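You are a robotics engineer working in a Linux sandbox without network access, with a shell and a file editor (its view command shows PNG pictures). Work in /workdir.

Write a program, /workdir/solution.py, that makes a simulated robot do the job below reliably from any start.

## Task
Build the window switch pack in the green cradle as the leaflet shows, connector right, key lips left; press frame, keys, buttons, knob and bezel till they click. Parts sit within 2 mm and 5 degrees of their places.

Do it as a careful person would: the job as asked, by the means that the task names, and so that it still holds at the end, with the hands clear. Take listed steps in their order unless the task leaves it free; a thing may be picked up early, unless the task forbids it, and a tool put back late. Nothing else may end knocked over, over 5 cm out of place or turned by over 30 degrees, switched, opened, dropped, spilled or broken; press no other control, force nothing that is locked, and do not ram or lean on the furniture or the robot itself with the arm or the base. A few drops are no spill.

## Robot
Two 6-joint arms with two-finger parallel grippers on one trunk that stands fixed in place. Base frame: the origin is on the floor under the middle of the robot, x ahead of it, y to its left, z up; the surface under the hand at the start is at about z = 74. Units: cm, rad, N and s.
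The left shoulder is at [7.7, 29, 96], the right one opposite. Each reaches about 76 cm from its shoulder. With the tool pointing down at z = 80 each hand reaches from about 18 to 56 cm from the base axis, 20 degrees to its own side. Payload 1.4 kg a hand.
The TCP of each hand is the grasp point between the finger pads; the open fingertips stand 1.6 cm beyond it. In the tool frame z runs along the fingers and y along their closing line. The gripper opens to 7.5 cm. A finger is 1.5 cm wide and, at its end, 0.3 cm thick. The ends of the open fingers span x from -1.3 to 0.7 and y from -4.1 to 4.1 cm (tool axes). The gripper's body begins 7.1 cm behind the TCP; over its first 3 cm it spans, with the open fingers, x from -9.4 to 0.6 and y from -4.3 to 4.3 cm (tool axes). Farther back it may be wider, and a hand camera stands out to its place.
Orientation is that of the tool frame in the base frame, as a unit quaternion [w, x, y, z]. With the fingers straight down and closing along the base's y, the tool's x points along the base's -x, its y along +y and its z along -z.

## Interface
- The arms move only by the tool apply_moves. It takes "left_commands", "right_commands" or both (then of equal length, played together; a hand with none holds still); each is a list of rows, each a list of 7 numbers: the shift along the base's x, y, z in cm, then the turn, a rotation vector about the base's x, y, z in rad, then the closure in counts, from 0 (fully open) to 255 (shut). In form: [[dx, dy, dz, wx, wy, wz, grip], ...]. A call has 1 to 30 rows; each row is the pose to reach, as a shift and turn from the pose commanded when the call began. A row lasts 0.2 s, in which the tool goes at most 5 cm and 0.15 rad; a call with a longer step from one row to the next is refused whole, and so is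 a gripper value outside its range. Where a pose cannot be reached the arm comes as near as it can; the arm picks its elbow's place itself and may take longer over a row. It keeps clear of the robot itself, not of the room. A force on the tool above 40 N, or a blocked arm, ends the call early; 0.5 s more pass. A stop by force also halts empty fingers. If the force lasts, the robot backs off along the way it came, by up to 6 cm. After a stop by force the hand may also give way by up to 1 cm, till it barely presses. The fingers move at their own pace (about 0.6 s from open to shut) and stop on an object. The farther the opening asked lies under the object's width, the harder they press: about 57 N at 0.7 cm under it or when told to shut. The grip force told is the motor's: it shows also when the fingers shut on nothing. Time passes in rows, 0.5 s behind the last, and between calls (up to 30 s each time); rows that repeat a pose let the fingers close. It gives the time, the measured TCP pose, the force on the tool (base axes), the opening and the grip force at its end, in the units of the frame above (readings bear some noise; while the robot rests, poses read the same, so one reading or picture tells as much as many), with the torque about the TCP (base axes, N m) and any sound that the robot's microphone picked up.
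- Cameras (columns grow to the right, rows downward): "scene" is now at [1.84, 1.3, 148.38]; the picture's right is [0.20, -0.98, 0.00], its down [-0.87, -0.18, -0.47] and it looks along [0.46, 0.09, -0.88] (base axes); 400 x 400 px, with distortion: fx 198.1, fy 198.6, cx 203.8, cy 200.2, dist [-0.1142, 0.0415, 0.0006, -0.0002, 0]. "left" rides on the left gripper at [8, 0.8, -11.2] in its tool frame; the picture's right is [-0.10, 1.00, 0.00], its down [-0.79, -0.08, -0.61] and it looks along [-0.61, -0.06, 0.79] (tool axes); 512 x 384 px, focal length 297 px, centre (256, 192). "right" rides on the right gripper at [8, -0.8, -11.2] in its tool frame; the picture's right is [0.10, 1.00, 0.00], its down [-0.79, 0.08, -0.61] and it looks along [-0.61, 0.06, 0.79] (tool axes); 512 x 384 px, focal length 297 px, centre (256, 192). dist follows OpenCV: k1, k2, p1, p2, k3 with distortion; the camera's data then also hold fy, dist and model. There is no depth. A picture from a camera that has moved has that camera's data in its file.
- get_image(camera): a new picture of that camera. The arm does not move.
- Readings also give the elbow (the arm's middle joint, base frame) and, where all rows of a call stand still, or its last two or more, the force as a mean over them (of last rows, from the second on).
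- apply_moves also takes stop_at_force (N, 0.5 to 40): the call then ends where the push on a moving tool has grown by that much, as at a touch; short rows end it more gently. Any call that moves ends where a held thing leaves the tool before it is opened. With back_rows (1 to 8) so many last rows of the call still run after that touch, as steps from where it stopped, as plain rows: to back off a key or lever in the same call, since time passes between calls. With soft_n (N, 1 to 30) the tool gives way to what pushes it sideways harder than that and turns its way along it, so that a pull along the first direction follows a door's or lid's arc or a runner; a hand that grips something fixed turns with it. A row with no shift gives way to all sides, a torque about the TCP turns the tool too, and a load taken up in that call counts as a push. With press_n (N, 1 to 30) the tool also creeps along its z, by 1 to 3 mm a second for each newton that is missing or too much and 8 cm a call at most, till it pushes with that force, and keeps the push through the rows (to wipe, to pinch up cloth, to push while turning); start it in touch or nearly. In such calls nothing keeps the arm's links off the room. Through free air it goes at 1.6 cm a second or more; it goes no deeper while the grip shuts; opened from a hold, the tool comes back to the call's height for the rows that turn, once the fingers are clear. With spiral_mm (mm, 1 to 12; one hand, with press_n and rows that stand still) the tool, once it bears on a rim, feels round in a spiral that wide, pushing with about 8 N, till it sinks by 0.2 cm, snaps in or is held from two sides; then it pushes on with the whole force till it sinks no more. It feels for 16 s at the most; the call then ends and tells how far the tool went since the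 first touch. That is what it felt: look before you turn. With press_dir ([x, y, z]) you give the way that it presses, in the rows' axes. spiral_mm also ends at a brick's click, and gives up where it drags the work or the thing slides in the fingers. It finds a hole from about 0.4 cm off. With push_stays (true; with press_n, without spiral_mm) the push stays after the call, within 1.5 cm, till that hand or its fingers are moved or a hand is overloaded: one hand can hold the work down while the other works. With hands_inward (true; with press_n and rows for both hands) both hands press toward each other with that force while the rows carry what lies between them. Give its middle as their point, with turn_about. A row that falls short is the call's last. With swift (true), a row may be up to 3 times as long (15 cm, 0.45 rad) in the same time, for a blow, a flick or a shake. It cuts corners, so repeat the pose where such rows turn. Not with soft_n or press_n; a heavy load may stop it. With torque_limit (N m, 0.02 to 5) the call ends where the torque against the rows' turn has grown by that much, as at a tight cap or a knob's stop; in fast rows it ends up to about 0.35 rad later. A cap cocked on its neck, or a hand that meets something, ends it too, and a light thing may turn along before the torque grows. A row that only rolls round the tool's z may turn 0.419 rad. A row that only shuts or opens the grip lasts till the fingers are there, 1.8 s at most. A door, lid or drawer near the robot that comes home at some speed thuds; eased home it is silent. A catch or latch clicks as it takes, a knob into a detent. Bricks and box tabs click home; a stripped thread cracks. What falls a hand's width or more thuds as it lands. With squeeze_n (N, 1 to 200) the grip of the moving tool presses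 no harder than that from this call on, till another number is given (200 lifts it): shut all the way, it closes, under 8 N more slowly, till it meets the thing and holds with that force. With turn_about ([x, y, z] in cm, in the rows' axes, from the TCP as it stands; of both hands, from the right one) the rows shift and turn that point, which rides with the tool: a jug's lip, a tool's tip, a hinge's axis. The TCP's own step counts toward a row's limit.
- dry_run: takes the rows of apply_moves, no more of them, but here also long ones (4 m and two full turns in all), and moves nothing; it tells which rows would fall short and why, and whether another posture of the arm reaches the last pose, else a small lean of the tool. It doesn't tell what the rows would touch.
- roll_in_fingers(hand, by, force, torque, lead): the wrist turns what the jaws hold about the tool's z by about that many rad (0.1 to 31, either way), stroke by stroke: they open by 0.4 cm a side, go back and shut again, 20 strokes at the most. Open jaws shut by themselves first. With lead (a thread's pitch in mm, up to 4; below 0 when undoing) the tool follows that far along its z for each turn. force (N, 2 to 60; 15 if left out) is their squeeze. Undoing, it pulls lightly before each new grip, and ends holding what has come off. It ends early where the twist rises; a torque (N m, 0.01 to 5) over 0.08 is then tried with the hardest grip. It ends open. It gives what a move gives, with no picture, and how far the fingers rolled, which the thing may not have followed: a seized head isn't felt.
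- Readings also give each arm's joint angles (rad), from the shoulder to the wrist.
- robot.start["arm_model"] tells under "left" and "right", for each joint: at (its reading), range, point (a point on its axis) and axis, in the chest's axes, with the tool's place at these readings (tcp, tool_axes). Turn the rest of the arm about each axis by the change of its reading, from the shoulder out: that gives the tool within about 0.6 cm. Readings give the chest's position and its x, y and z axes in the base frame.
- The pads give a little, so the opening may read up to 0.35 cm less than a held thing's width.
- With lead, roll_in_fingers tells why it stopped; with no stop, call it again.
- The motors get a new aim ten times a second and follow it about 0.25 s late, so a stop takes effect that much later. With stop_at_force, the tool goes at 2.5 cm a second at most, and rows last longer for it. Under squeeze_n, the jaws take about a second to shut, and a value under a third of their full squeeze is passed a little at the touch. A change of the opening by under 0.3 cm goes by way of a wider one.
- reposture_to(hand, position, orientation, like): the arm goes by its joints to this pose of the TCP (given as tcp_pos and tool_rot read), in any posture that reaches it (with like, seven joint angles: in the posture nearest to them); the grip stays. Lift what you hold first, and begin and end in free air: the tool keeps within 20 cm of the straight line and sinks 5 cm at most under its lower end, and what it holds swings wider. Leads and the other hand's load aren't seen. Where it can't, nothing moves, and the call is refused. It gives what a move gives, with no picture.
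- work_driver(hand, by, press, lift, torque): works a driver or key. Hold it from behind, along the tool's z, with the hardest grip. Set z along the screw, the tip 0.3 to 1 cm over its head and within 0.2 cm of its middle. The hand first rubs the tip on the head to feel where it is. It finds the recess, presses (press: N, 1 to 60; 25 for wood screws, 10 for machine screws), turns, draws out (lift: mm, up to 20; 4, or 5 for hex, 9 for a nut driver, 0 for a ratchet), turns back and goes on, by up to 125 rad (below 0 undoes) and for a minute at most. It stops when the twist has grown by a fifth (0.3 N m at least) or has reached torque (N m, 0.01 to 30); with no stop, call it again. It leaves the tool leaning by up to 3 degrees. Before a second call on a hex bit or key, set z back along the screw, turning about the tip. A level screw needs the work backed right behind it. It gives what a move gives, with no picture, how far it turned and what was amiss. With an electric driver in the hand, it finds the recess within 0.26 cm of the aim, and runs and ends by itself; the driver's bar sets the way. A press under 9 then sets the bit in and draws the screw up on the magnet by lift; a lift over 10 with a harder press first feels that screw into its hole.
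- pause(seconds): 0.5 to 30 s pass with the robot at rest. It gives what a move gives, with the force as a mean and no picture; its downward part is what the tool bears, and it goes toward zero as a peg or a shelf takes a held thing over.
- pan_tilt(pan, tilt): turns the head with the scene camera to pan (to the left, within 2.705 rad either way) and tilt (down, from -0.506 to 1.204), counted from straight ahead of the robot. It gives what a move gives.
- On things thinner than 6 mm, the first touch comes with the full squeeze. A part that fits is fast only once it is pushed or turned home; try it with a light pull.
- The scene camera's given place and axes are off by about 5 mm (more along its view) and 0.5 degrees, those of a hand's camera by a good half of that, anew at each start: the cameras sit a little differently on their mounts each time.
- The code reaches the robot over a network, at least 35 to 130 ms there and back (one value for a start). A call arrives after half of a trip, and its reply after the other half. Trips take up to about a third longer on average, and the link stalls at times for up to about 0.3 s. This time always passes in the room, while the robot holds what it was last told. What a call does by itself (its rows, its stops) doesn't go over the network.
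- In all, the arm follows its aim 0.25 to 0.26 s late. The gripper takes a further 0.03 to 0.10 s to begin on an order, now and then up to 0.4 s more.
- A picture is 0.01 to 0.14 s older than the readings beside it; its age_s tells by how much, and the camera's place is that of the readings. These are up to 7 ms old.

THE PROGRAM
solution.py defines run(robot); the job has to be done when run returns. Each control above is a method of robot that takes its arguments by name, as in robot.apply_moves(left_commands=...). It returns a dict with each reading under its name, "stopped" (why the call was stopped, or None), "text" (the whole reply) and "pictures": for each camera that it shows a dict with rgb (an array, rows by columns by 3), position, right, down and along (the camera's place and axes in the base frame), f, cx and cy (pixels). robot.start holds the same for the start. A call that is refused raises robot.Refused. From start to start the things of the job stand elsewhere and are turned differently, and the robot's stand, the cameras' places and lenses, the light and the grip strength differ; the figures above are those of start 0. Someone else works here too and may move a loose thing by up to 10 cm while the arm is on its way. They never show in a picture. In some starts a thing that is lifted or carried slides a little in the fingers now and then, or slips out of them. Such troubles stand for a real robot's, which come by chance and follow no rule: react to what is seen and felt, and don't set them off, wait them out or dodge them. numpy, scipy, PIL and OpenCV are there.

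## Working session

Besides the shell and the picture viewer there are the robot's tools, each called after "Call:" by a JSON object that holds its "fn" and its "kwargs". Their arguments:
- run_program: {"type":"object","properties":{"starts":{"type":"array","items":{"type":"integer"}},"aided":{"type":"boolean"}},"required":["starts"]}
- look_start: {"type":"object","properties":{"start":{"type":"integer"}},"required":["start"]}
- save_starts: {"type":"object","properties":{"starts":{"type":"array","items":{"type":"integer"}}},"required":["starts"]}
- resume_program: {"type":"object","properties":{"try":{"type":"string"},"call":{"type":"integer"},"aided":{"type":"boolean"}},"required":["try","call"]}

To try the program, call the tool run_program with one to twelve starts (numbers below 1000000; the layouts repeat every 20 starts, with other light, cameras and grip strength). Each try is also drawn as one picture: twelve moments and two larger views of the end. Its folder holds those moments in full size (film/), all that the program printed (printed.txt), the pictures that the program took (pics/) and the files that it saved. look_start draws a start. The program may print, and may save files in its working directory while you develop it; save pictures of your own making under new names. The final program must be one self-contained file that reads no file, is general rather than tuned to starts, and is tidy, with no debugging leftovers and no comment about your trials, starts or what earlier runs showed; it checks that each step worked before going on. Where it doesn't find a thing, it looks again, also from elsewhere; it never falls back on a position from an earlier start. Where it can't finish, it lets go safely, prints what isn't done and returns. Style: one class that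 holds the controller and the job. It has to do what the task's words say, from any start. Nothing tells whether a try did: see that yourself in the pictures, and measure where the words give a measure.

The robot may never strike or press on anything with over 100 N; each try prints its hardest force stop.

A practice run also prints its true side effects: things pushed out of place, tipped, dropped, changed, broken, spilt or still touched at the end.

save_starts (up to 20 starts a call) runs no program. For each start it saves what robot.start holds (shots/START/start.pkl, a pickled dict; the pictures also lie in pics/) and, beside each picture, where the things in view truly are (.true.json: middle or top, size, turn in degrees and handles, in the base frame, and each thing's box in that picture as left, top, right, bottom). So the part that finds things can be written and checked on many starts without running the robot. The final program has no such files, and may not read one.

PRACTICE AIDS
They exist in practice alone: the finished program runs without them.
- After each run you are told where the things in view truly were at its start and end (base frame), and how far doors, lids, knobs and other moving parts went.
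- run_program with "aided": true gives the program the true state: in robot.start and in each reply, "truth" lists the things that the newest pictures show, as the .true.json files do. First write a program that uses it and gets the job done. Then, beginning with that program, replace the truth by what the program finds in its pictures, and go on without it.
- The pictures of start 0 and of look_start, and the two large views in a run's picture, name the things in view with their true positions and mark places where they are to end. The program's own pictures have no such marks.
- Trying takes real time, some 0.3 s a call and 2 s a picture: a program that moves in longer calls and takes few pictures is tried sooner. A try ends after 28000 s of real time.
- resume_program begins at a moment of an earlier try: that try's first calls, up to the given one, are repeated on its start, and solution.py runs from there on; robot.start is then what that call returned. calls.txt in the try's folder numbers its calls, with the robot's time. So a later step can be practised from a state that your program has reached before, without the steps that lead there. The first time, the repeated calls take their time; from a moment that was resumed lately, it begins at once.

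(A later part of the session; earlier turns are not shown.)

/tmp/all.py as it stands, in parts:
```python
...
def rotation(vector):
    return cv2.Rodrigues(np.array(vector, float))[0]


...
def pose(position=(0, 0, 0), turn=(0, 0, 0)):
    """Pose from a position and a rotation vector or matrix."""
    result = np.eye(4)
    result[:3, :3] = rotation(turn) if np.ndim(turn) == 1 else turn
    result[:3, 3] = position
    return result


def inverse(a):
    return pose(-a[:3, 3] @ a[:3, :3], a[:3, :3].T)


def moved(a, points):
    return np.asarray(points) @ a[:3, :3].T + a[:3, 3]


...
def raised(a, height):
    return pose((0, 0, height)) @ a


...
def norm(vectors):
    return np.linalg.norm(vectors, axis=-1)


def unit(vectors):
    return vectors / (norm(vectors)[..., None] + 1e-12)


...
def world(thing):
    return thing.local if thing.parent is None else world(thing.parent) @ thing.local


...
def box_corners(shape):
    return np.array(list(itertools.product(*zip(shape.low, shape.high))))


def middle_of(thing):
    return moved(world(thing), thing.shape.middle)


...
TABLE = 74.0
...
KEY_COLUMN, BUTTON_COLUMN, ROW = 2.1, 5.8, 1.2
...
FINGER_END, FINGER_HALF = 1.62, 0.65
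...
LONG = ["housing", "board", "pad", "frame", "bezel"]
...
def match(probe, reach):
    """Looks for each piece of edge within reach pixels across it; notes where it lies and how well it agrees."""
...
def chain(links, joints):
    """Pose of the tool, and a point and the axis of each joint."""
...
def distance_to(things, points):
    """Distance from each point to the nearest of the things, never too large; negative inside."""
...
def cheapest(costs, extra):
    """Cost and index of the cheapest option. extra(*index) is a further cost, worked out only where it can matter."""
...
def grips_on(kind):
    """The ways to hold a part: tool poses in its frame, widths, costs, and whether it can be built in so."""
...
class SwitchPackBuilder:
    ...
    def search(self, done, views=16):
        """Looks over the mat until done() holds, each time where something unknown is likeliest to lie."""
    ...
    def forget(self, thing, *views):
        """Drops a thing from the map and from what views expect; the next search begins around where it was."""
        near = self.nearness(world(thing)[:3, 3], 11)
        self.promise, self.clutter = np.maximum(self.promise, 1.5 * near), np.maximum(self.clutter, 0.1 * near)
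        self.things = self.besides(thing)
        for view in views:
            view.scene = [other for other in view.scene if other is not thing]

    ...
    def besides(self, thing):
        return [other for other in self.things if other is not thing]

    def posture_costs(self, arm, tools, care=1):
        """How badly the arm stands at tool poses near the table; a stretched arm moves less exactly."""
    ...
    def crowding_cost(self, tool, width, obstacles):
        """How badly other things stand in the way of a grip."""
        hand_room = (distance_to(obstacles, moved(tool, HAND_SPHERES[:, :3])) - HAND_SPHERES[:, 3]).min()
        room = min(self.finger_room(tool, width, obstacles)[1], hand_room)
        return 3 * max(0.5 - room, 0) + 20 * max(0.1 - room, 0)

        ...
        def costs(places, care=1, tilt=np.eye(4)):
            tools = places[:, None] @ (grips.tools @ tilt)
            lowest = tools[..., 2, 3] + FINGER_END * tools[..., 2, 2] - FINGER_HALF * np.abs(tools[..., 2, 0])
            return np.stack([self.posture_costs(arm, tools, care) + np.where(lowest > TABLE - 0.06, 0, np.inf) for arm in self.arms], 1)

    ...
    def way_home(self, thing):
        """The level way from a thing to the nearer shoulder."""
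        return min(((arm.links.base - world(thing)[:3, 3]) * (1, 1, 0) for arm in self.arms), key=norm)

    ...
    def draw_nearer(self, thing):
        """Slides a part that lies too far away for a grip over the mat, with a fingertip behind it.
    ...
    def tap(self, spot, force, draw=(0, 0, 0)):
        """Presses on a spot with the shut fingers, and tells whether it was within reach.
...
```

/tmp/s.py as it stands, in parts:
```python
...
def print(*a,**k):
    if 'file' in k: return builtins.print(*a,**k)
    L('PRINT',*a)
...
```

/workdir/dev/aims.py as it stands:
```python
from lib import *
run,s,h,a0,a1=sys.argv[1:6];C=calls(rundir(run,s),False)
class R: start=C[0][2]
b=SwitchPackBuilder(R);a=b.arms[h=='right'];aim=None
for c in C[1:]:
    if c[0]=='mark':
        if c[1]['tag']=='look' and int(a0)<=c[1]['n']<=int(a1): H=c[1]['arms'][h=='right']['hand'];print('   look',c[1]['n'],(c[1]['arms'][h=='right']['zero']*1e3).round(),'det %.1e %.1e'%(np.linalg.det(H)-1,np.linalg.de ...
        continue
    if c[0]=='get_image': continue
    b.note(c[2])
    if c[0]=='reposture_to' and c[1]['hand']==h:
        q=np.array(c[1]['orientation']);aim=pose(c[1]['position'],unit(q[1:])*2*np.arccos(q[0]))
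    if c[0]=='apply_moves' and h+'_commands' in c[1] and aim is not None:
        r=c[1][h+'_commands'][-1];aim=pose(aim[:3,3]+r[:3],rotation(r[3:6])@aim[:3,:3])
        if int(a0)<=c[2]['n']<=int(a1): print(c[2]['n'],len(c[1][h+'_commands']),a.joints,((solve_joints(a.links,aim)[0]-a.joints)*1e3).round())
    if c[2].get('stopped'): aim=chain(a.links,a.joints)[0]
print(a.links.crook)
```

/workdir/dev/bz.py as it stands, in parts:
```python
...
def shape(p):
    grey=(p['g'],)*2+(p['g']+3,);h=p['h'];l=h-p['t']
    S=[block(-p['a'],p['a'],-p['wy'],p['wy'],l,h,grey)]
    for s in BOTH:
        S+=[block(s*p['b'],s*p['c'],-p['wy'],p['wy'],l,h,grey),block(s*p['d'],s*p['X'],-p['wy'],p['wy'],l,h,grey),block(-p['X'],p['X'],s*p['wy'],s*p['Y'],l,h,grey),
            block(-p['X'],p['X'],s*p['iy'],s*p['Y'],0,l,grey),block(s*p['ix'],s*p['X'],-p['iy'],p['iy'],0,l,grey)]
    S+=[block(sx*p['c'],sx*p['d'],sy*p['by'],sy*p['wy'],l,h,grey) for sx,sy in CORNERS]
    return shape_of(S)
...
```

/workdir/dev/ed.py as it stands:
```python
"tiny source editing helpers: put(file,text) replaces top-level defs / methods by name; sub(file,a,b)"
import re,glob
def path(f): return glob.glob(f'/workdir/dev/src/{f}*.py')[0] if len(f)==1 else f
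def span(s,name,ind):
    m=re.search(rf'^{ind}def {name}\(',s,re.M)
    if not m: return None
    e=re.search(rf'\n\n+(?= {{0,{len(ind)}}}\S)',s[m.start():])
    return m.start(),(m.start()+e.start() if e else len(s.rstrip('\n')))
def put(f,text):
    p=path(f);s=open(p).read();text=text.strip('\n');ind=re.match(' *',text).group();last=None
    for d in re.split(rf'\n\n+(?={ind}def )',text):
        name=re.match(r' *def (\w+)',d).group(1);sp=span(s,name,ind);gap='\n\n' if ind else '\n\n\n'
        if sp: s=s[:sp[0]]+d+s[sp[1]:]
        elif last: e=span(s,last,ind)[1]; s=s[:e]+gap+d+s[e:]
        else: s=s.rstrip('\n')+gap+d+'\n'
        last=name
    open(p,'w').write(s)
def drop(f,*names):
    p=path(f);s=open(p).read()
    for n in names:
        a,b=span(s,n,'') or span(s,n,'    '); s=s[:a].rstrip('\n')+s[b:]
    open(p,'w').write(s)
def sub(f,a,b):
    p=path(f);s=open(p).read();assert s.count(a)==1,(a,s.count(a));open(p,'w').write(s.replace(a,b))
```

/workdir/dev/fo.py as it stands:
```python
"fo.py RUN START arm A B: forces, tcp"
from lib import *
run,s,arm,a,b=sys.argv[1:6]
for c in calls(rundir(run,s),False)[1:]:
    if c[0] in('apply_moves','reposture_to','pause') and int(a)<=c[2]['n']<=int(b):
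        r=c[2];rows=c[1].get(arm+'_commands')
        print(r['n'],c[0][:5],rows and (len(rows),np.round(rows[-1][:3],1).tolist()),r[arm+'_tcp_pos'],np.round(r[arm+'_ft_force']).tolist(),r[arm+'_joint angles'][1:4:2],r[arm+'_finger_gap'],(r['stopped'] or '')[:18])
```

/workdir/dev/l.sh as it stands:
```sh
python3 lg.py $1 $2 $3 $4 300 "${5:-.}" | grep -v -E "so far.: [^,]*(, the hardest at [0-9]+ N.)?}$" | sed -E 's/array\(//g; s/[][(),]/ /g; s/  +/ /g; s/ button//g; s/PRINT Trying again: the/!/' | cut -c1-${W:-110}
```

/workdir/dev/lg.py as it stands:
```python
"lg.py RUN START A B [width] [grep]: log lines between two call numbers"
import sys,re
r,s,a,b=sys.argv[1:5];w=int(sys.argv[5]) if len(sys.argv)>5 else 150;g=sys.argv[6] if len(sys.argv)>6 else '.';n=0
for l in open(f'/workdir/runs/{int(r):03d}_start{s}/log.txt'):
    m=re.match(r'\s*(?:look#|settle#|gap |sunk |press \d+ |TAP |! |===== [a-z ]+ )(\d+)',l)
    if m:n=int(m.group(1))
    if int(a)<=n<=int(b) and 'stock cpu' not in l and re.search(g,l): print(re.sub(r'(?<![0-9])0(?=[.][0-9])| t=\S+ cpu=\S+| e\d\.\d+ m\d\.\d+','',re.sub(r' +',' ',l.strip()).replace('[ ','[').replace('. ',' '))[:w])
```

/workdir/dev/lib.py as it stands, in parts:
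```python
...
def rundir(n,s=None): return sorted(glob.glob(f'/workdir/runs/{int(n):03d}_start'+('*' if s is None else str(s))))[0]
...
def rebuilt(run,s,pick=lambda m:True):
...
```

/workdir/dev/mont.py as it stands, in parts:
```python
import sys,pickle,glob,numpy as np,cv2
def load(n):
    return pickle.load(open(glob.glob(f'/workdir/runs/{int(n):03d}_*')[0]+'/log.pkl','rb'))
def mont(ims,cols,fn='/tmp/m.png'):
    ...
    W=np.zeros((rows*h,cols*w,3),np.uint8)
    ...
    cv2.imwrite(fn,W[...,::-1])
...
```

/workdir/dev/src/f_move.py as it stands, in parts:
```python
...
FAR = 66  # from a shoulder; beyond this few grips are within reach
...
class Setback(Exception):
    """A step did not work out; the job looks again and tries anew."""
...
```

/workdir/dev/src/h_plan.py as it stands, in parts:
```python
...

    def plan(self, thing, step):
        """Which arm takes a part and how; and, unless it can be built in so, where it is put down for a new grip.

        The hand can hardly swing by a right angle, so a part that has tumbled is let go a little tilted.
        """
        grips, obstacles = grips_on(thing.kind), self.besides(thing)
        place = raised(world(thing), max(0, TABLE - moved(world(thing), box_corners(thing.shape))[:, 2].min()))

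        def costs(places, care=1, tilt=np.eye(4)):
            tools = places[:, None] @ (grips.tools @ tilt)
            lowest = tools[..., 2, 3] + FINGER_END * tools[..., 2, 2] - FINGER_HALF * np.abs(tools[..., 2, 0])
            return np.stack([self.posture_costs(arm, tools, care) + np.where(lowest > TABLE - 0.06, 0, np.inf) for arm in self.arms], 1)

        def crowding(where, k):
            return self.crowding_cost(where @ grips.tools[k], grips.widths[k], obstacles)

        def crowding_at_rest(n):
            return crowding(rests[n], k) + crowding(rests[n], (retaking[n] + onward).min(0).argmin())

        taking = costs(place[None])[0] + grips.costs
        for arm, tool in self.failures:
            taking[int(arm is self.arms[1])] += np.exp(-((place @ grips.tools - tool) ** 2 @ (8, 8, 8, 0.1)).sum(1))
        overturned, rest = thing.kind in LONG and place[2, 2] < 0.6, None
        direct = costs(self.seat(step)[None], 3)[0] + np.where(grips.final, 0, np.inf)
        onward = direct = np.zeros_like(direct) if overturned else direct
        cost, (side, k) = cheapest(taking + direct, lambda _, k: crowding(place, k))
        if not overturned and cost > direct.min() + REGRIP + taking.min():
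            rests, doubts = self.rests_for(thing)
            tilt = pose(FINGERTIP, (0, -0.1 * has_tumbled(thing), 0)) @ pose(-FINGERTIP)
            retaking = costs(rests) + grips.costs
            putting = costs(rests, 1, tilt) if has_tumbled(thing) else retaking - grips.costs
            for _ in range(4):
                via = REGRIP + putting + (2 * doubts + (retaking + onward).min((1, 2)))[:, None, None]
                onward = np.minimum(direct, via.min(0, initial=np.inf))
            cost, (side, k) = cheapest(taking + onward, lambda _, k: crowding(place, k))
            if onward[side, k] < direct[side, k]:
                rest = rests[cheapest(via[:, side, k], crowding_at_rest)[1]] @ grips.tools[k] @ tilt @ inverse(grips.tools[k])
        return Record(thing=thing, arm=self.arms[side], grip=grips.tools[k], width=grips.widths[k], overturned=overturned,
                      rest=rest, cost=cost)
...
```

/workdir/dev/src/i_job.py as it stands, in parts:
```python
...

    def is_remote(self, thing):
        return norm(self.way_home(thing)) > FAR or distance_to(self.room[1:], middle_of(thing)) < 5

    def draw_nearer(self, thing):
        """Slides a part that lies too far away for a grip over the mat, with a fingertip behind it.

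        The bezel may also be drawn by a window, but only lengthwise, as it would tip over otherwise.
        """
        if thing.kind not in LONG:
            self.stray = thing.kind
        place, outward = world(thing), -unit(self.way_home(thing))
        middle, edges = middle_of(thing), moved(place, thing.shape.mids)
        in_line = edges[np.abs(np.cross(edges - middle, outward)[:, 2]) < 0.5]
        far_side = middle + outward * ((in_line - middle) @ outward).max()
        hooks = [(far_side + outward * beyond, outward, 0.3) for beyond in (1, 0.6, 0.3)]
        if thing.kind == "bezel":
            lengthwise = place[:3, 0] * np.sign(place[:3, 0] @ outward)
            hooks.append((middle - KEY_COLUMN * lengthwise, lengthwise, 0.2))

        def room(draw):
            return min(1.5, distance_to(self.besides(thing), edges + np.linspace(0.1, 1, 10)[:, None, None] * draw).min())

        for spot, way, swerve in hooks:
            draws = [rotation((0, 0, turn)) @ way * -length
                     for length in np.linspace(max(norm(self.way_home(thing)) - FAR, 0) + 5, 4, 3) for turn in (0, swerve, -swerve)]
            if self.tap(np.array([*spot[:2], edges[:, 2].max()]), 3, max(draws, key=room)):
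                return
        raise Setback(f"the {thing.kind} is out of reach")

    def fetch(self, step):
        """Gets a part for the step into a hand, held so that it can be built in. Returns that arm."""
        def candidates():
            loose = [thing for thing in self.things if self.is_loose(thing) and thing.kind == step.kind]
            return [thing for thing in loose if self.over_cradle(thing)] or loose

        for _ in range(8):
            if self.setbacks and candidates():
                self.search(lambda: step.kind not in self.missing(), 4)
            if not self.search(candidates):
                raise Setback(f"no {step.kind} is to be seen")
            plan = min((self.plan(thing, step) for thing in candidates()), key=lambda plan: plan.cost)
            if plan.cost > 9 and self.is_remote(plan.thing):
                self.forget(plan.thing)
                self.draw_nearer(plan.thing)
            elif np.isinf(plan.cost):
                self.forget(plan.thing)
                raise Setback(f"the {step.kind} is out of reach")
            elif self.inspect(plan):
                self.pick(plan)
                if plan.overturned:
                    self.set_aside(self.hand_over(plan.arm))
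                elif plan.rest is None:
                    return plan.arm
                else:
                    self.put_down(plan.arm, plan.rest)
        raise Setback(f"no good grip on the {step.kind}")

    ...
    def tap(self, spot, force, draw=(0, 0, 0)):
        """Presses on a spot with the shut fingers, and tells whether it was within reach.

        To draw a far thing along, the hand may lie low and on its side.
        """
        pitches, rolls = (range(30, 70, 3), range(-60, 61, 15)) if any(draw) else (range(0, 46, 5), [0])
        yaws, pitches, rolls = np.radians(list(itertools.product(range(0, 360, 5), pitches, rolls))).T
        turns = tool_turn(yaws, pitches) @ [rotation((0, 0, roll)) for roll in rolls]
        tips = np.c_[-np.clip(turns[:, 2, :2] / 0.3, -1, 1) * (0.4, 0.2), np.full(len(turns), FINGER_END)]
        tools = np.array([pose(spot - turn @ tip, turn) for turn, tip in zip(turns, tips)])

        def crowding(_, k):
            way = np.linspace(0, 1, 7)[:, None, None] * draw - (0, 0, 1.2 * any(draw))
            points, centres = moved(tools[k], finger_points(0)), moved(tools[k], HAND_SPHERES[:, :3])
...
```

```bash
cd /workdir/dev; W=150 sh l.sh 035 97 317 430 'plan|PRINT|new|lost|TAP|press|settle|look' | head -70
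```

```text
plan silver key@ 16.3 6 -0 112/3 s1.00x40 'left' -30 inf False 
! silver key is out of reach.
look#322 r .5 .5 .4 -.2 -0 .2 
+ new silver key@ 16.2 6 0 112/0 s.99x70
plan silver key@ 16.2 6 0 112/0 s.99x70 'left' 50 47.6 True 
look#325 l -.1 .1 -.9 -0 .2 .1 *sil.85
settle#326 2.8 3 8.4 3 3.4 -1.8 12.1 .5
settle#330 4.9 -1.9 22.8 3 5.9 -2.3 26.2 3.6
! fingers have not caught the silver key.
plan silver key@ 16.2 6 -0 115/1 s.85x60 'left' 51 52.8 True 
look#342 l .4 .3 -.7 .2 .2 -0 cra.57 *sil.88
settle#343 1.6 -2.3 8.8 3 2 -1.9 11.2 1.8
settle#347 .9 -2.2 20.4 3 1.7 -2.5 23.7 7.7
! fingers have not caught the silver key.
plan silver key@ 16.2 6 -0 114/1 s.88x65 'left' 51 52.0 True 
look#359 l .1 -.2 -.8 .2 .2 -0 cra.51 *sil.88
settle#360 1.2 -.8 10.1 3 1.2 -1.8 12.7 3.7
settle#364 .4 -1.1 21.6 3 .9 -1.7 25.1 9.7
! fingers have not caught the silver key.
plan silver key@ 16.2 6 -0 114/2 s.88x65 'left' 52 53.6 True 
look#376 l .1 .2 -.8 .1 .1 -.1 cra.51 *sil.90
settle#377 -1.1 .4 9.8 3 -.7 -.2 12.7 6.7
settle#381 3.8 -2 23.6 3 4.3 -2.4 26.8 5.7
! fingers have not caught the silver key.
plan silver key@ 16.2 6.1 -0 114/2 s.90x65 'left' -30 inf False 
! silver key is out of reach.
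look#395 l .9 -.1 .6 .1 0 -.1 
+ new silver key@ 16.2 6 0 114/0 s.92x74
plan silver key@ 16.2 6 0 114/0 s.92x74 'left' 50 50.5 True 
look#397 l -.2 0 -.5 -.1 .1 0 fra.58 *sil.86
settle#398 2.6 1.7 7.8 3 2.4 .3 10.4 2.9
settle#402 1.9 1.1 19.8 3 2.4 -.8 23.6 7.7
! fingers have not caught the silver key.
plan silver key@ 16.2 6 -0 114/1 s.86x65 'left' 51 55.4 True 
look#414 l -.4 -.1 -.4 0 .1 -0 cra.57 *sil.89
settle#415 1.8 -1 9.5 3 2.4 -.9 12 2.1
settle#419 1.6 -.9 21 3 2.2 -.8 24.7 8.3
! fingers have not caught the silver key.
PRINT Giving up: the silver key could not be built in Not done: silver key black key black key red knob green blue bezel.
```

```bash
cd /workdir/dev; python3 show.py 035 97 322:xx 325:xx 342:xx; python3 aims.py 035 97 left 325 341; cat lib.py | head -60
```

```text
   look 325 [ -8.  15.   7.  26. -27. -27.] det 3.3e-15 1.8e-15 []
326 6 [ 0.49  1.14  1.08 -0.01  1.69  0.1 ] [ 10.  41.  26. -48.   9.  28.]
327 3 [ 0.49  1.14  1.08 -0.01  1.69  0.1 ] [  8.   3.  -0. -16.   2.  14.]
328 3 [ 0.49  1.14  1.08 -0.01  1.7   0.1 ] [  7.   1.  -0. -16.   0.  14.]
329 3 [ 0.49  1.14  1.08 -0.02  1.67  0.11] [ 3. -0.  0. -5. -2.  8.]
330 9 [ 0.5   1.15  1.08 -0.04  1.69  0.12] [  6.  67.  18. -42.   8.  15.]
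331 3 [ 0.5   1.14  1.08 -0.04  1.69  0.12] [  4.   5.   0. -22. -10.   7.]
332 3 [ 0.5   1.14  1.08 -0.04  1.69  0.12] [  3.   1.  -0. -22.  -9.   7.]
333 3 [ 0.5   1.14  1.08 -0.04  1.69  0.12] [  4.   0.  -1. -21.  -7.   7.]
334 22 [ 0.5   1.15  1.08 -0.04  1.69  0.12] [ 1. 66.  4. -9. -4.  4.]
335 19 [ 0.5   1.15  1.07 -0.03  1.69  0.12] [  2.  62.  12. -17.  -4.   4.]
336 19 [ 0.5   1.16  1.06 -0.01  1.69  0.12] [  3.  61.  12. -19.  -4.   4.]
337 5 [ 0.5   1.16  1.05 -0.01  1.69  0.12] [ 2. 13.  7. -8. -2.  3.]
338 5 [ 0.5   1.16  1.05 -0.01  1.69  0.12] [ 2. 11.  4. -7. -2.  3.]
339 7 [0.49 1.1  1.04 0.07 1.68 0.12] [  2. -37. -16.  17.  -6.   6.]
341 16 [ 0.5   1.13  1.09 -0.01  1.69  0.12] [  4.  23.  16. -23.   6.   8.]
0.24029585636377523
import glob,pickle,sys,time,json,os
os.environ['OMP_NUM_THREADS']=os.environ['OPENBLAS_NUM_THREADS']='1'
SRC=''.join(open(f).read() for f in sorted(glob.glob('/workdir/dev/src/*.py')));open('/tmp/all.py','w').write(SRC)
exec(compile(SRC,'/tmp/all.py','exec'))
from mont import mont,crop
np.set_printoptions(precision=2,suppress=True,linewidth=190)
def rundir(n,s=None): return sorted(glob.glob(f'/workdir/runs/{int(n):03d}_start'+('*' if s is None else str(s))))[0]
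def u8(im,gamma=1): return np.clip(255*(np.maximum(im,0)/255)**gamma,0,255).astype(np.uint8)
def draw(view,found,s=2,box=None,gamma=.7,flip=True):
    im=cv2.resize(u8(view.image,gamma),None,fx=s,fy=s,interpolation=cv2.INTER_CUBIC); allp=[]
    for p in found:
        if not p or p.view is not view: continue
        px=project(view,moved(world(p.thing),p.points))[0]; allp.append(px)
        for a,d,m,w in zip(px,p.along,p.miss,p.score):
            c=(0,255,0) if abs(m)<.5 and w>.5 else (255,255,0) if abs(m)<1 and w>.5 else (255,0,0)
            cv2.line(im,tuple((((a-d*.25+.5)*s-.5)*16).astype(int)),tuple((((a+d*.25+.5)*s-.5)*16).astype(int)),c,1,cv2.LINE_AA,4)
    if box=='auto':
        P=np.vstack(allp); box=np.r_[np.maximum(P.min(0)-10,0),P.max(0)+10].astype(int)
    if box is not None: im=im[int(box[1]*s):int(box[3]*s),int(box[0]*s):int(box[2]*s)]
    return im[::-1,::-1].copy() if flip else im
def calls(d,pics=True):
    f=open(d+'/calls.pkl','rb');out=[];files=sorted(glob.glob(d+'/pics/*.png'),key=lambda x:int(os.path.basename(x).split('_')[0]))[3:]
    while True:
        try: c=pickle.load(f)
        except Exception: return out
        if c[0]=='get_image':
            for cam,p in c[2]['pictures'].items():
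                p['file']=files.pop(0); assert cam in p['file']
                if pics: p['rgb']=cv2.imread(p['file'])[...,::-1]
        out.append(c)
def state(run,s,n):
    "builder with arms' readings after call n, and things of the last look"
    C=calls(rundir(run,s),False)
    class R: start=C[0][2]
    b=SwitchPackBuilder(R);b.C=C
    for c in C[1:]:
        if c[0]=='mark': b.m=c[1]
        elif c[0]!='dry_run':
            if c[2]['n']>n: b.next=c;break
            if c[0]!='get_image': b.note(c[2])
    return b
def looks(run,s,pick=lambda m:True):
    "yields (mark, views, things, scene) with the logged poses"
    C=calls(rundir(run,s),False);gains={}
    for i,c in enumerate(C):
        if c[0]=='mark' and c[1]['tag']=='look' and pick(c[1]):
            m=c[1];things=[node(t['pose'],shape=SHAPES[t['kind']],kind=t['kind'],t=t) for t in m['things']];F=[];P=[]
            for t in things: t.lit=not t.t['held'] or t.t['built'] or t.kind in LONG
            for a in m['arms']:
                h=node(a['hand']);F+=[node(pose((0,sd*a['gap']/2,0)),h,f,kind='finger') for sd,f in zip(BOTH,FINGERS)];P.append(node(np.eye(4),h,PALM,kind='palm'))
            V=[]
            for g,cam in zip([x for x in C[max(i-6,0):i] if x[0]=='get_image'][-len(m['cams']):],m['cams']):
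                (name,p),=g[2]['pictures'].items();v=picture_view({**p,'rgb':cv2.imread(p['file'])[...,::-1]},gains.get(name));gains[name]=v.gains
                v.local=v.prior=cam;v.usable[288:]=0;v.usable*=~silhouettes(v,F,2);v.name=name;v.cam=(run,s,name);v.truth=g[2].get('truth');V.append(v)
            yield m,V,things,things+F+P
def rebuilt(run,s,pick=lambda m:True):
    "yields (builder, mark, views) as they were just after each look"
    C=calls(rundir(run,s),False)
    class R: start=C[0][2]
    for m,V,things,scene in looks(run,s,pick):
```

View /tmp/m.png

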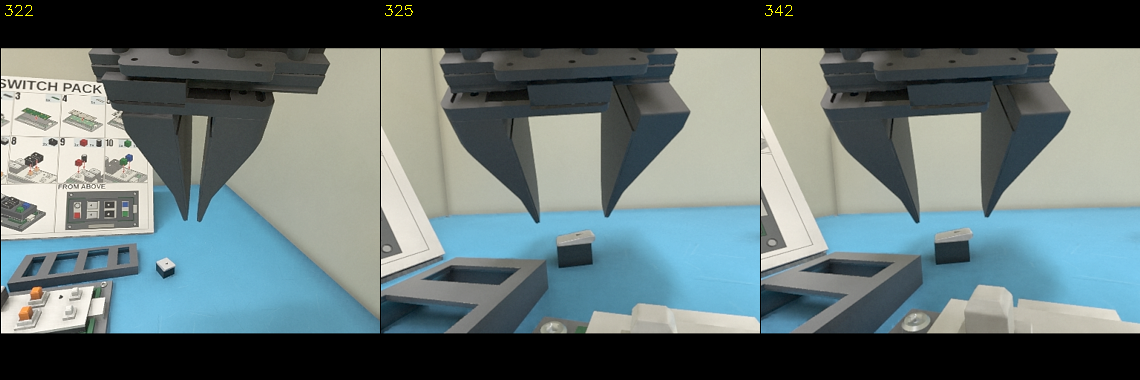

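```bash
cd /workdir/dev; sed -n 60,80p lib.py; python3 - <<'E'
import re,glob
for f in sorted(glob.glob('/workdir/runs/0[23]*/log.txt')):
    if not re.search(r'/0(24|25|26|27|28|29|30|35)_',f) or '035_start97' in f or '030_start93' in f: continue
    Ls=open(f).read().split('\n')
    for i,l in enumerate(Ls):
        m=re.match(r"plan (.*?)@\[(.*?)\].*\('(\w+)', (-?\d+), (\S+), (\w+)\)",l)
        if m and float(m.group(5))>9 and not Ls[i+1].startswith('plan') and not(Ls[i-1].startswith('plan')):
            nxt=[x for x in Ls[i+1:i+25] if x.startswith(('gap','PRINT','TAP','plan'))][:1]
            print(f[14:17],f[23:25],m.group(1)[:9],' '.join(m.group(2).split()[:2]),m.group(3)[0],m.group(4),m.group(5),nxt and nxt[0].replace('PRINT Trying again: the','!')[:14])
E
```

```text
    for m,V,things,scene in looks(run,s,pick):
        b=SwitchPackBuilder(R);b.bench=node(m['bench']);b.mat=m['mat'];b.room=b.room[:1]+[node(m['leaflet'],b.bench,SHAPES['leaflet'])]
        hi=b.mat[1];b.room+=[node(np.eye(4),b.bench,shape_of([w],50)) for w in (block(hi[0]+1,hi[0]+30,-90,90,-1,90,MAT),block(-90,90,hi[1]+6,hi[1]+30,-1,90,MAT))]
        for t in things: t.local=t.prior=inverse(m['bench'])@t.local;t.parent=b.bench;t.share,t.count,t.sigma=t.t['share'],t.t['count'],t.t['sigma'];t.step=STEPS[0] if t.t['built'] else None;t.play=0
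        b.things=things;b.cradle=things[0];b.built=[t for t in things if t.step]
        b.promise=b.nearness(b.bench.local[:3,3],30);b.clutter=0*b.promise;b.bare=b.promise>-1
        for a,h in zip(b.arms,m['arms']): a.zero,a.joints,a.lead,a.opening=h['zero'],h['joints'],h['lead'],h['opening'];a.gap=h['gap'];a.mount.local=h['mount'];a.stand=h['hand']@inverse(b.tool(a))
        for v in V: v.scene=list(scene)
        yield b,m,V
024 31 silver ke 22.3 5.8 l -30 inf TAP 360 [72.59
024 31 blue butt 20.8 10.5 l -30 inf TAP 575 [74.39
024 33 black key 19.2 5.8 l -31 inf TAP 435 [71.36
025 1/ blue butt 4.2 7.2 l 30 inf ! blue button 
025 1/ silver ke 0.7 -1.2 r 51 10.1 plan silver ke
025 2/ bezel 20.5 -18.7 r 30 9.4 ! fingers have
025 2/ knob 9.7 -15.5 l -57 inf ! knob is out 
025 3/ bezel 24.6 -16.9 l 40 9.5 gap 220 5.59 5
025 3/ bezel -3.6 12.8 l -30 inf ! bezel is out
025 4/ bezel 18.6 8.3 l 50 10.5 TAP 390 [79.96
025 4/ green but -12.4 6.3 l 30 inf ! green button
025 5/ knob -4.8 -15.1 l -60 inf ! knob is out 
025 5/ knob -5. -15.1 l -60 inf ! knob is out 
025 5/ knob -5. -15.1 l -60 inf ! knob is out 
025 5/ red butto 13.1 -8.5 l 0 inf ! red button i
026 10 housing -3.8 13.1 l 28 inf ! housing is o
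026 10 housing -3.7 13.2 l 28 inf ! housing is o
026 10 housing -3.7 13.2 l 28 inf ! housing is o
026 10 black key 6.1 -2. r -3 11.8 ! fingers have
026 10 black key 6. -1.9 r -4 14.2 ! fingers have
026 11 blue butt 20.9 10.6 l -30 inf TAP 613 [74.58
026 12 board -22.1 6.9 l -30 inf ! board is out
026 12 board -22. 6.9 l -30 inf ! board is out
026 12 board -22.1 6.8 l -30 inf ! board is out
026 12 board -22. 6.9 l -30 inf ! board is out
026 12 bezel 8.4 11.4 l 29 10.6 gap 353 5.65 5
026 12 bezel -6. 8.9 l -30 inf ! bezel is out
026 12 bezel -5.7 9.1 l 51 15.0 gap 375 5.62 5
026 12 bezel 19.9 8.9 l -30 inf TAP 384 [77.96
027 47 red butto -3. 11.6 r 40 20.2 gap 766 1.31 1
027 57 silver ke 16.3 6. r 49 11.4 gap 337 1.77 1
028 51 silver ke 22.3 5.7 l -30 inf TAP 361 [72.55
028 51 blue butt 20.8 10.5 l -30 inf TAP 567 [74.34
028 51 blue butt 16.8 10.3 l -30 inf TAP 577 [71.34
028 52 frame -21.9 -17.7 r 30 11.9 plan frame@[-2
028 53 black key 19.2 5.8 l -30 inf TAP 459 [71.41
028 60 bezel 20.5 9.5 l -30 inf TAP 686 [74.32
028 71 frame -19.7 -18.2 l 0 14.9 plan frame@[-1
028 71 silver ke 22.3 5.8 l -31 inf TAP 412 [72.62
028 71 blue butt 20.7 10.5 l -30 inf TAP 640 [74.33
028 71 blue butt 16. 7.3 l 50 31.2 TAP 651 [68.66
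029 67 board -20.8 -0.1 l 40 11.9 gap 82 4.28 4.
029 73 black key 19.2 5.7 l -30 inf TAP 485 [71.37
029 73 blue butt 12.4 7.9 l 50 9.4 gap 706 1.3 1.
030 67 red butto -3. 11.6 r 40 22.7 gap 578 1.28 1
030 77 silver ke 16.3 6. r 50 13.0 gap 338 1.79 1
030 80 bezel 20.5 9.5 l -30 inf TAP 685 [74.42
030 87 pad 38.8 18.5 l -28 inf TAP 122 [ 81.6
030 87 red butto -3. 11.6 r 40 22.3 gap 531 1.3 1.
030 91 silver ke 22.4 5.8 l -30 inf TAP 292 [72.68
030 91 blue butt 20.9 10.7 l -30 inf TAP 486 [74.63
035 85 pad 38.3 25.4 l -29 inf TAP 80 [ 83.08
035 93 black key 19.2 5.9 l -31 inf TAP 516 [71.48
035 93 blue butt 20.6 9.2 l -30 inf TAP 750 [74.21
```

```bash
cd /workdir/dev; cp -r src bak/r35; cat > t.py <<'E'
from ed import *
sub('h','''    def plan(self, thing, step):''','''    def grip_costs(self, kind, places, care=1, tilt=np.eye(4)):
        """How badly the arm would stand, for each place of a part, each arm and each grip."""
        tools = places[:, None] @ (grips_on(kind).tools @ tilt)
        lowest = tools[..., 2, 3] + FINGER_END * tools[..., 2, 2] - FINGER_HALF * np.abs(tools[..., 2, 0])
        return np.stack([self.posture_costs(arm, tools, care) + np.where(lowest > TABLE - 0.06, 0, np.inf) for arm in self.arms], 1)

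    def awkwardness(self, thing, shift=(0, 0, 0)):
        """The cost of the best grip on a part that lies on the mat, after a shift."""
        grips, place = grips_on(thing.kind), pose(shift) @ raised(world(thing), TABLE - foot_of(thing))
        return cheapest(self.grip_costs(thing.kind, place[None])[0] + grips.costs,
                        lambda _, k: self.crowding_cost(place @ grips.tools[k], grips.widths[k], self.besides(thing)))[0]

    def plan(self, thing, step):''')
sub('h','''        def costs(places, care=1, tilt=np.eye(4)):
            tools = places[:, None] @ (grips.tools @ tilt)
            lowest = tools[..., 2, 3] + FINGER_END * tools[..., 2, 2] - FINGER_HALF * np.abs(tools[..., 2, 0])
            return np.stack([self.posture_costs(arm, tools, care) + np.where(lowest > TABLE - 0.06, 0, np.inf) for arm in self.arms], 1)

''','')
sub('h','TABLE - moved(world(thing), box_corners(thing.shape))[:, 2].min()','TABLE - foot_of(thing)')
sub('h','taking = costs(place[None])','taking = self.grip_costs(thing.kind, place[None])')
sub('h','direct = costs(self.seat','direct = self.grip_costs(thing.kind, self.seat')
sub('h','retaking = costs(rests)','retaking = self.grip_costs(thing.kind, rests)')
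sub('h','putting = costs(rests,','putting = self.grip_costs(thing.kind, rests,')
drop('i','draw_nearer')
put('i','''
    def is_remote(self, thing):
        return norm(self.way_home(thing)) > FAR or distance_to(self.room[1:], middle_of(thing)) < 5

    def needs_sliding(self, plan):
        """Whether a part lies too far away or too hemmed in for a grip."""
        if plan.cost < 9 or self.is_remote(plan.thing):
            return plan.cost > 9
        return foot_of(plan.thing) < TABLE + 0.4 and self.awkwardness(plan.thing) > (7 if self.setbacks > 1 else 27)

    def slide(self, thing):
        """Slides a part over the mat to where it can be gripped, with a fingertip behind it.

        The bezel may also be drawn by a window, but only lengthwise, as it would tip over otherwise.
        """
        def hooks(way):
            in_line = edges[np.abs(np.cross(edges - middle, way)[:, 2]) < 0.5]
            for behind in (1, 0.6, 0.3):
                yield middle + way * (((in_line - middle) @ way).min() - behind), way, 0.3
            if thing.kind == "bezel":
                lengthwise = world(thing)[:3, 0] * np.sign(world(thing)[:3, 0] @ way)
                yield middle + KEY_COLUMN * lengthwise, lengthwise, 0.2

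        def room(draw):
            return min(1.5, distance_to(self.besides(thing), edges + np.linspace(0.1, 1, 10)[:, None, None] * draw).min())

        def drawback(way):
            finger_room = min(0.8, distance_to(self.besides(thing), next(hooks(way))[0]))
            return min(self.awkwardness(thing, 5 * way), 15) - 6 * room(5 * way) - 10 * finger_room

        if thing.kind not in LONG:
            self.stray = thing.kind
        middle, edges, ways = middle_of(thing), moved(world(thing), thing.shape.mids), [unit(self.way_home(thing))]
        if not self.is_remote(thing):
            ways = sorted((rotation((0, 0, turn)) @ ways[0] for turn in np.radians(range(0, 360, 20))), key=drawback)[:6]
        for spot, way, swerve in itertools.chain(*map(hooks, ways)):
            draws = [rotation((0, 0, turn)) @ way * length
                     for length in np.linspace(max(norm(self.way_home(thing)) - FAR, 0) + 5, 4, 3) for turn in (0, swerve, -swerve)]
            if self.tap(np.array([*spot[:2], edges[:, 2].max()]), 3, max(draws, key=room)):
                return
        raise Setback(f"the {thing.kind} is out of reach")
''')
sub('i','if plan.cost > 9 and self.is_remote(plan.thing):','if self.needs_sliding(plan):')
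sub('i','self.draw_nearer(plan.thing)','self.slide(plan.thing)')
sub('i','(range(30, 70, 3), range(-60, 61, 15))','([0, 10, 20, *range(30, 70, 3)], range(-60, 61, 15))')
E
python3 t.py; grep -n "def middle_of" -A4 src/*.py
```

```text
src/a_geo.py:149:def middle_of(thing):
src/a_geo.py-150-    return moved(world(thing), thing.shape.middle)
src/a_geo.py-151-
```

```bash
cd /workdir/dev; cat > t.py <<'E'
from ed import *
put('a','''
def middle_of(thing):
    return moved(world(thing), thing.shape.middle)


def foot_of(thing):
    return moved(world(thing), box_corners(thing.shape))[:, 2].min()
''')
E
python3 t.py; cat > t.py <<'E'
from lib import *
for run,s,n,kind in ((35,97,325,'silver key'),(30,87,None,'red button')):
    if n is None: n=[int(l.split('#')[1].split()[0]) for l in open(rundir(run,s)+'/log.txt') if l.startswith(' look#') and '*red' in l][0]
    for b,m,V in rebuilt(run,s,lambda m:m['n']==n):
        th=[t for t in b.things if t.kind==kind and not t.step][0]
        print(s,world(th)[:3,3],b.awkwardness(th))
        class Stop(Exception): pass
        def travel(arm,T): print('  travel',arm.name,T[:3,3],T[:3,2]); raise Stop
        b.travel=travel;tap=b.tap
        def tp(spot,f,d): print(' tap',moved(inverse(b.bench.local),spot),d@b.bench.local[:3,:3],round(time.process_time()-t0,1)); return tap(spot,f,d)
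        b.tap=tp;t0=time.process_time();b.forget(th)
        try: b.slide(th)
        except Stop: print(round(time.process_time()-t0,1))
E
python3 t.py
```

```text
97 [64.99  0.68 74.  ] 49.211670058103785
 tap [17.55  7.92  1.78] [-2.61 -4.27  0.  ] 0.2
  travel left [66.54  1.52 79.44] [ 0.47 -0.47 -0.74]
0.3
87 [67.   -6.68 73.98] 18.830884306026352
 tap [-1.83 13.1   1.46] [-3.13 -3.9   0.  ] 0.2
  travel right [67.87 -8.18 79.19] [ 0.62  0.11 -0.78]
0.6
```

```bash
cd /workdir/dev; W=100 sh l.sh 035 85 80 175 'plan|PRINT|TAP|press|gap|===' | head -24; echo; W=100 sh l.sh 035 85 548 820 'plan|PRINT|TAP|press|gap|sunk|===|!' | head -40
```

```text
===== pad 80 177.2
plan pad@ 38.3 25.4 .6 -97/6 s.00x0 'left' -29 inf False 
TAP 80 83.08 -72.15 75.34 3 -18.26 3.7 -0 
TAP 80 82.73 -71.96 75.34 3 -18.26 3.7 -0 
TAP 80 82.47 -71.81 75.34 3 -18.26 3.7 -0 
! pad is out of reach.
plan pad@ -21.6 -10.1 1.4 -2/1 s.99x220 'right' 11 .7 False 
gap 96 4.29 4.42 .3 -0 .9 0 0 0 
press 1 116 1.8 -0 5.2 
===== frame 120 263.1
plan frame@ -21.5 -17.3 1 6/0 s.00x0 'right' 10 .8 False 
gap 127 4.88 5.0 1.8 -0 -.7 0 .2 0 
press 1 147 1.2 -1.3 -.2 
===== pusher 149 314.6
plan pusher@ 2 -16 -0. 132/1 s.98x42 'right' 10 .7 False 
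plan pusher@ 18.8 -11.5 -0 94/0 s.00x0 'right' 10 .8 False 
plan pusher@ -11.2 -18.4 -0 66/0 s.00x0 'right' 20 .5 False 
gap 156 .68 .8 -0 -1.7 -.8 -.1 0 0 
press 1 172 -.7 .5 .6 

===== green 548 965.5
plan green@ -13.8 14.2 .8 -56/90 s.00x0 'right' 32 6.0 True 
gap 556 1.3 1.475 .5 .8 -0 0 -0 -.2 
plan green@ 8.6 -17.3 .6 169/90 s.71x24 'right' 50 3.4 True 
gap 572 1.3 1.3900000000000001 .3 -0 -.6 0 .2 0 
plan green@ 4 -20.5 -.1 165/0 s.85x20 'right' 15 .6 False 
gap 589 1.3 1.4 -.1 0 -.5 0 -0 0 
sunk 615 -.4 .5 5.9 -.3 -.1 -.1 
press 1 617 -.6 2 6.4 
press 5 619 -.2 2.4 6.4 
sunk 656 -.9 -.8 5.8 -.8 .5 -.7 
press 1 658 -.6 -.4 5.7 
press 5 660 -.7 .6 5.9 
sunk 697 -.1 -.2 5.7 -.8 -0 -.1 
press 1 699 0 .5 5.7 
press 5 701 .1 1.3 6.2 
sunk 738 1.1 -.5 5.8 -.8 0 -0 
press 1 740 1.7 0 5.8 
press 5 742 2.2 1 6.1 
! green does not go in.
plan green@ 12.3 -4.7 0 16/0 s.87x28 'right' 20 .5 False 
plan green@ 13.1 -4.6 .7 -74/90 s.64x27 'right' 5 5.1 True 
gap 760 1.3 1.3899999999999997 0 .4 -.3 .2 -0 0 
plan green@ 11.2 -22.3 .6 -75/90 s.94x25 'right' 50 3.5 True 
gap 776 1.3 1.3899999999999997 -0 -.5 -1 .3 -0 0 
plan green@ 8.8 -20.6 -.1 -105/0 s.89x16 'right' 20 .5 False 
gap 791 1.3 1.4 0 .2 -.5 -.1 0 0 
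sunk 803 -.3 -.5 4.2 -.8 -0 -.6 
press 1 805 -1.9 .9 .8 
press 5 807 -1.7 1.4 .7 
! 808 apply_moves {'heard': 'snap'}
press 10 809 -.7 .9 -.5 
===== blue 811 1364.6
plan blue@ .3 -19.2 0 -174/2 s.00x0 'right' 13 .7 False 
gap 817 1.3 1.4 -1.4 0 -.9 0 -0 0 
```

```bash
cd /workdir/dev; W=100 sh l.sh 035 94 394 590 'plan|PRINT|TAP|press|gap|sunk|===|!' | head -30; echo; W=100 sh l.sh 035 94 851 960 'plan|PRINT|TAP|press|gap|sunk|===|!|seat' | head -40
```

```text
===== pusher 394 607.2
plan pusher@ 6.8 -8.1 0 130/1 s.98x27 'left' 10 1.9 False 
gap 401 .68 .8 -0 -.3 -1 -.1 0 -0 
sunk 441 -3.5 -.8 10.5 -.5 1 .2 
press 1 443 -2.7 -.4 11 
press 5 445 -2.1 -.6 11 
sunk 480 -1.7 -1.2 10.2 -.6 .5 -.7 
press 1 482 -1.2 .4 10.7 
press 5 484 -.4 .6 10.9 
sunk 518 -1.4 -1.8 10.6 -.2 .7 1.1 
press 1 520 -.6 -1.9 11.2 
press 5 522 -.3 -1.8 11.2 
sunk 552 -1.8 -1.2 10.2 -.7 .9 -.2 
press 1 554 -1.7 .5 11 
press 5 556 -1.5 .6 10.9 
! pusher does not go in.
plan pusher@ -13.6 5.3 0 76/0 s.95x35 'left' 20 .5 False 
gap 573 .68 .8 -.2 0 -.9 0 .3 0 

===== green 851 1286.8
plan green@ 13.6 -11.7 0 42/1 s.00x0 'left' 30 1.0 False 
gap 858 1.3 1.4 -.5 0 -.4 0 -.1 0 
sunk 880 -.4 -0 5.5 -.5 0 .6 
press 1 882 .2 1.5 .3 
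press 5 884 .2 1.7 0 
press 10 886 -.3 1.8 -.6 
press 16 888 -.4 .3 -.7 
seat -0 -.1 1.3 .1 -.2 -.5 .95 49.6 6.7 77.6 45.0 0 76.8 78.3 
TAP 892 49.59 7.4 78.27 10
press 10 898 -4.6 .9 -.9 
seat -.5 .1 1.9 1.4 -.1 -.2 .84 49.6 6.7 77.6 43.0 0 76.8 78.3 
TAP 901 49.6 7.37 78.33 20
press 20 906 -7.2 .7 -2.5 
seat .1 .2 1.4 1 -.3 2.3 .92 49.6 6.7 77.6 47.0 0 76.8 78.3 
! green is not home.
plan green@ 5.9 -1.2 2.8 3/1 s.92x32 'left' 25 .9 False 
gap 916 1.28 1.4 -.7 0 -.3 0 0 0 
sunk 947 -.5 -.8 6 -.1 0 .3 
press 1 949 .4 .8 .8 
press 5 951 -0 .8 .5 
press 10 953 .1 .8 -0 
! 954 apply_moves {'heard': 'snap'}
press 16 955 .1 1.2 -1 
===== blue 957 1444.7
plan blue@ 12.2 -2.2 0 72/0 s.00x0 'left' 30 1.3 False 
```

```bash
cd /workdir/dev; python3 fo.py 035 94 left 881 888; python3 fo.py 035 94 left 896 906;  python3 fo.py 035 94 left 950 955; python3 - <<'E'
import re,glob,collections
H=collections.defaultdict(collections.Counter)
for f in sorted(glob.glob('/workdir/runs/0[23]*/log.txt')):
    if not re.search(r'/0(27|28|29|30|35)_',f): continue
    snap=False
    for l in open(f):
        if l.startswith('====='): k=l.split()[-3];snap=False
        if "'snap" in l: snap=True
        if l.startswith('press') and snap: H[k][l.split()[1]]+=1;snap=False
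for k in H: print(k,dict(H[k]))
E
```

```text
881 apply (7, [-0.6, -0.0, -1.4]) [49.06, 6.78, 79.4] [-1.0, -0.0, 6.0] [0.712, 1.676] 1.28 
882 apply (2, [1.0, -0.5, 2.0]) [49.14, 6.82, 79.54] [1.0, -1.0, 2.0] [0.71, 1.676] 1.28 
883 apply (6, [-2.2, 1.1, -3.0]) [49.03, 6.82, 79.36] [-4.0, 0.0, 5.0] [0.719, 1.663] 1.28 
884 apply (2, [2.2, -1.1, 2.9]) [49.16, 6.83, 79.52] [1.0, -0.0, 2.0] [0.716, 1.663] 1.28 
885 apply (8, [-4.3, 2.2, -3.6]) [48.93, 6.88, 79.3] [4.0, -3.0, 7.0] [0.716, 1.67] 1.28 
886 apply (2, [4.2, -2.2, 3.5]) [49.14, 6.86, 79.52] [1.0, 0.0, 2.0] [0.712, 1.67] 1.28 
887 apply (10, [-6.0, 3.1, -5.2]) [48.71, 6.93, 79.12] [2.0, -1.0, 11.0] [0.721, 1.663] 1.28 
888 apply (2, [5.8, -3.1, 5.1]) [49.05, 6.75, 79.52] [-0.0, -1.0, 2.0] [0.716, 1.662] 1.28 
896 apply (7, [-0.1, -0.1, -1.7]) [49.14, 6.58, 80.94] [-0.0, 1.0, 0.0] [0.728, 1.552] 0.0 
897 apply (11, [-4.0, 2.2, -4.9]) [48.56, 6.89, 79.74] [-1.0, -0.0, 13.0] [0.742, 1.574] 0.0 
898 apply (2, [3.9, -1.9, 5.1]) [48.81, 6.85, 80.14] [-0.0, 0.0, 4.0] [0.735, 1.573] 0.0 
899 apply (9, [-1.0, 0.8, 3.9]) [47.8, 7.48, 82.82] [4.0, -2.0, -1.0] [0.646, 1.609] 0.0 
902 apply (13, [1.1, -1.2, -2.3]) [49.18, 6.53, 82.64] [-0.0, 0.0, 2.0] [0.703, 1.52] 0.0 
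904 apply (7, [-0.1, -0.1, -1.6]) [49.13, 6.51, 80.94] [-0.0, 1.0, 2.0] [0.728, 1.553] 0.0 
905 apply (13, [-7.2, 4.0, -7.7]) [48.34, 7.08, 79.43] [-2.0, 1.0, 22.0] [0.754, 1.56] 0.0 
906 apply (4, [6.9, -3.3, 7.5]) [48.7, 7.03, 80.03] [-1.0, 0.0, 4.0] [0.742, 1.557] 0.0 
950 apply (6, [-2.1, 0.9, -2.9]) [49.09, 6.7, 79.35] [-4.0, 3.0, 5.0] [0.768, 1.545] 1.28 
951 apply (2, [2.0, -0.9, 2.8]) [49.16, 6.68, 79.52] [1.0, -0.0, 2.0] [0.764, 1.543] 1.28 
952 apply (8, [-3.8, 1.9, -4.4]) [49.03, 6.71, 79.23] [1.0, -1.0, 10.0] [0.77, 1.546] 1.28 
953 apply (2, [3.7, -1.9, 4.2]) [49.2, 6.7, 79.49] [-1.0, 0.0, 3.0] [0.764, 1.546] 1.28 
954 apply (9, [-6.1, 3.2, -5.7]) [48.87, 6.9, 79.01] [2.0, -1.0, 14.0] [0.771, 1.553] 1.28 
955 apply (2, [6.0, -3.0, 5.5]) [49.21, 6.74, 79.42] [1.0, 0.0, 3.0] [0.764, 1.552] 1.28 
frame {'5': 20, '1': 39}
key {'1': 189, '5': 32, '10': 9, '12': 2}
button {'1': 8, '10': 97, '16': 32, '5': 31, '12': 1}
knob {'16': 13, '5': 10, '10': 26, '1': 7}
bezel {'1': 47, '5': 8}
```

```bash
cd /workdir/dev; W=120 sh l.sh 035 94 401 482 'settle|look|sunk' | sed -E 's/(look#[0-9]+).*\*cra/\1 cra/' | head -50; python3 aims.py 035 94 left 408 422
```

```text
look#402 l .4 .5 -.1 -0 .1 0 *pus.87 held .3 .3 -.1 .3 .1 -.2 
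look#408 cra.91 *pus.87 *fra.88 held .3 .1 -.3 .3 .1 .1 
settle#409 -3 2 -2.2 1 -.8 .7 -1.9 .5
look#412 cra.90 *pus.97 *fra.88 held -0 -.1 -.1 0 -0 -0 
settle#412 -2.9 1.3 -2.1 4.5
settle#412 -2.9 1.3 -2.1 4 -.9 .5 -2.5 .2
look#418 cra.90 *pus.95 *fra.88 held -0 .1 0 0 -0 0 
settle#418 -2.5 1.8 -2 4.5
settle#418 -2.5 1.8 -2 4 -.3 .9 -2.5 1.6
look#424 cra.89 *pus.92 *fra.89 held -.1 0 0 .1 -.1 -0 
settle#424 -2.4 2 -1.9 4.6
settle#424 -2.4 2 -1.9 3 -1.9 1 -3.9 .9
look#429 cra.90 *pus.91 *fra.87 held -0 0 -.1 .2 -.1 -0 
settle#429 -3.4 1.5 -3.6 4.4
settle#431 1 .1 1 2 .8 -.3 1.4 .6
look#435 cra.90 *pus.97 *fra.88 held -0 -.2 -.2 .1 -.1 -0 
settle#435 -1.4 .1 1.9 4.4
settle#435 -1.4 .1 1.9 2 -0 -.2 .9 .8
look#439 cra.90 *pus1.00 *fra.89 held -0 -.1 -.1 .1 -.1 0 
sunk 441 -3.5 -.8 10.5 -.5 1 .2 
look#448 cra.91 *pus.96 *fra.89 held -.1 .3 -.1 1.1 -.3 -.2 
settle#449 1.2 -1.5 1.1 2 .3 -.4 1.6 .7
look#453 cra.91 *pus.96 *fra.88 held -0 -.3 -.1 -.2 -0 0 
settle#453 -2 .3 2.2 5.9
settle#453 -2 .3 2.2 3 .9 -.1 1.4 .9
look#458 cra.91 *pus.96 *fra.89 held -0 -.2 .1 -.2 -.1 0 
settle#458 -1 1.1 2.1 4.8
settle#458 -1 1.1 2.1 2 .8 -.7 1.4 1.0
look#462 cra.91 *pus.98 *fra.89 held -0 -.2 .1 -.2 -0 0 
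settle#462 -.7 .7 2 3.6
settle#462 -.7 .7 2 2 .6 .1 1.6 .9
look#466 cra.91 *pus1.00 *fra.90 held -0 -.3 -.1 -.2 -0 -0 
settle#466 -1.2 .3 1.8 4.0
settle#466 -1.2 .3 1.8 4 1.3 -1.1 1.2 2.3
look#472 cra.91 *pus.96 *fra.88 held -0 -.2 -0 -.2 -0 0 
settle#472 -.7 .3 1.8 3.0
settle#472 -.7 .3 1.8 4 .3 -.6 1.3 .8
look#478 cra.91 *pus1.00 *fra.88 held -0 -.2 -0 -.2 -.1 0 
sunk 480 -1.7 -1.2 10.2 -.6 .5 -.7 
   look 408 [ -9.   7.  -4.  27.  16. -17.] det -2.0e-15 -5.6e-16 []
409 8 [ 0.49  0.84  1.34  1.01  1.39 -1.84] [ -3.  19.   7. -15.   8. -10.]
410 3 [ 0.49  0.84  1.33  1.    1.38 -1.84] [-2.  0.  1. -3. -4. -5.]
   look 412 [ -9.   7.  -4.  27.  16. -17.] det -2.3e-15 -6.7e-16 []
413 3 [ 0.49  0.84  1.33  1.    1.38 -1.84] [-3. -6. 10. -6.  4. -6.]
414 3 [ 0.49  0.84  1.33  1.    1.38 -1.84] [-2. -1.  1. -2.  6. -5.]
415 3 [ 0.49  0.84  1.34  1.    1.38 -1.84] [-3. -0.  1. -6.  5.  3.]
416 3 [ 0.49  0.84  1.34  1.    1.39 -1.84] [-3. -1.  1. -2.  4. -3.]
   look 418 [ -9.   7.  -4.  27.  16. -17.] det -1.0e-15 -6.7e-16 []
419 3 [ 0.49  0.84  1.33  0.99  1.38 -1.84] [-2. -7. 10. -7. -3. -7.]
420 3 [ 0.49  0.84  1.33  1.    1.38 -1.84] [-1. -1.  1.  5.  5. -5.]
421 3 [ 0.49  0.84  1.34  1.    1.38 -1.84] [-3. -0.  0.  3. -3. -5.]
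422 3 [ 0.49  0.84  1.33  1.    1.39 -1.83] [-2. -1.  2.  2.  1.  4.]
0.24027208075333806
```

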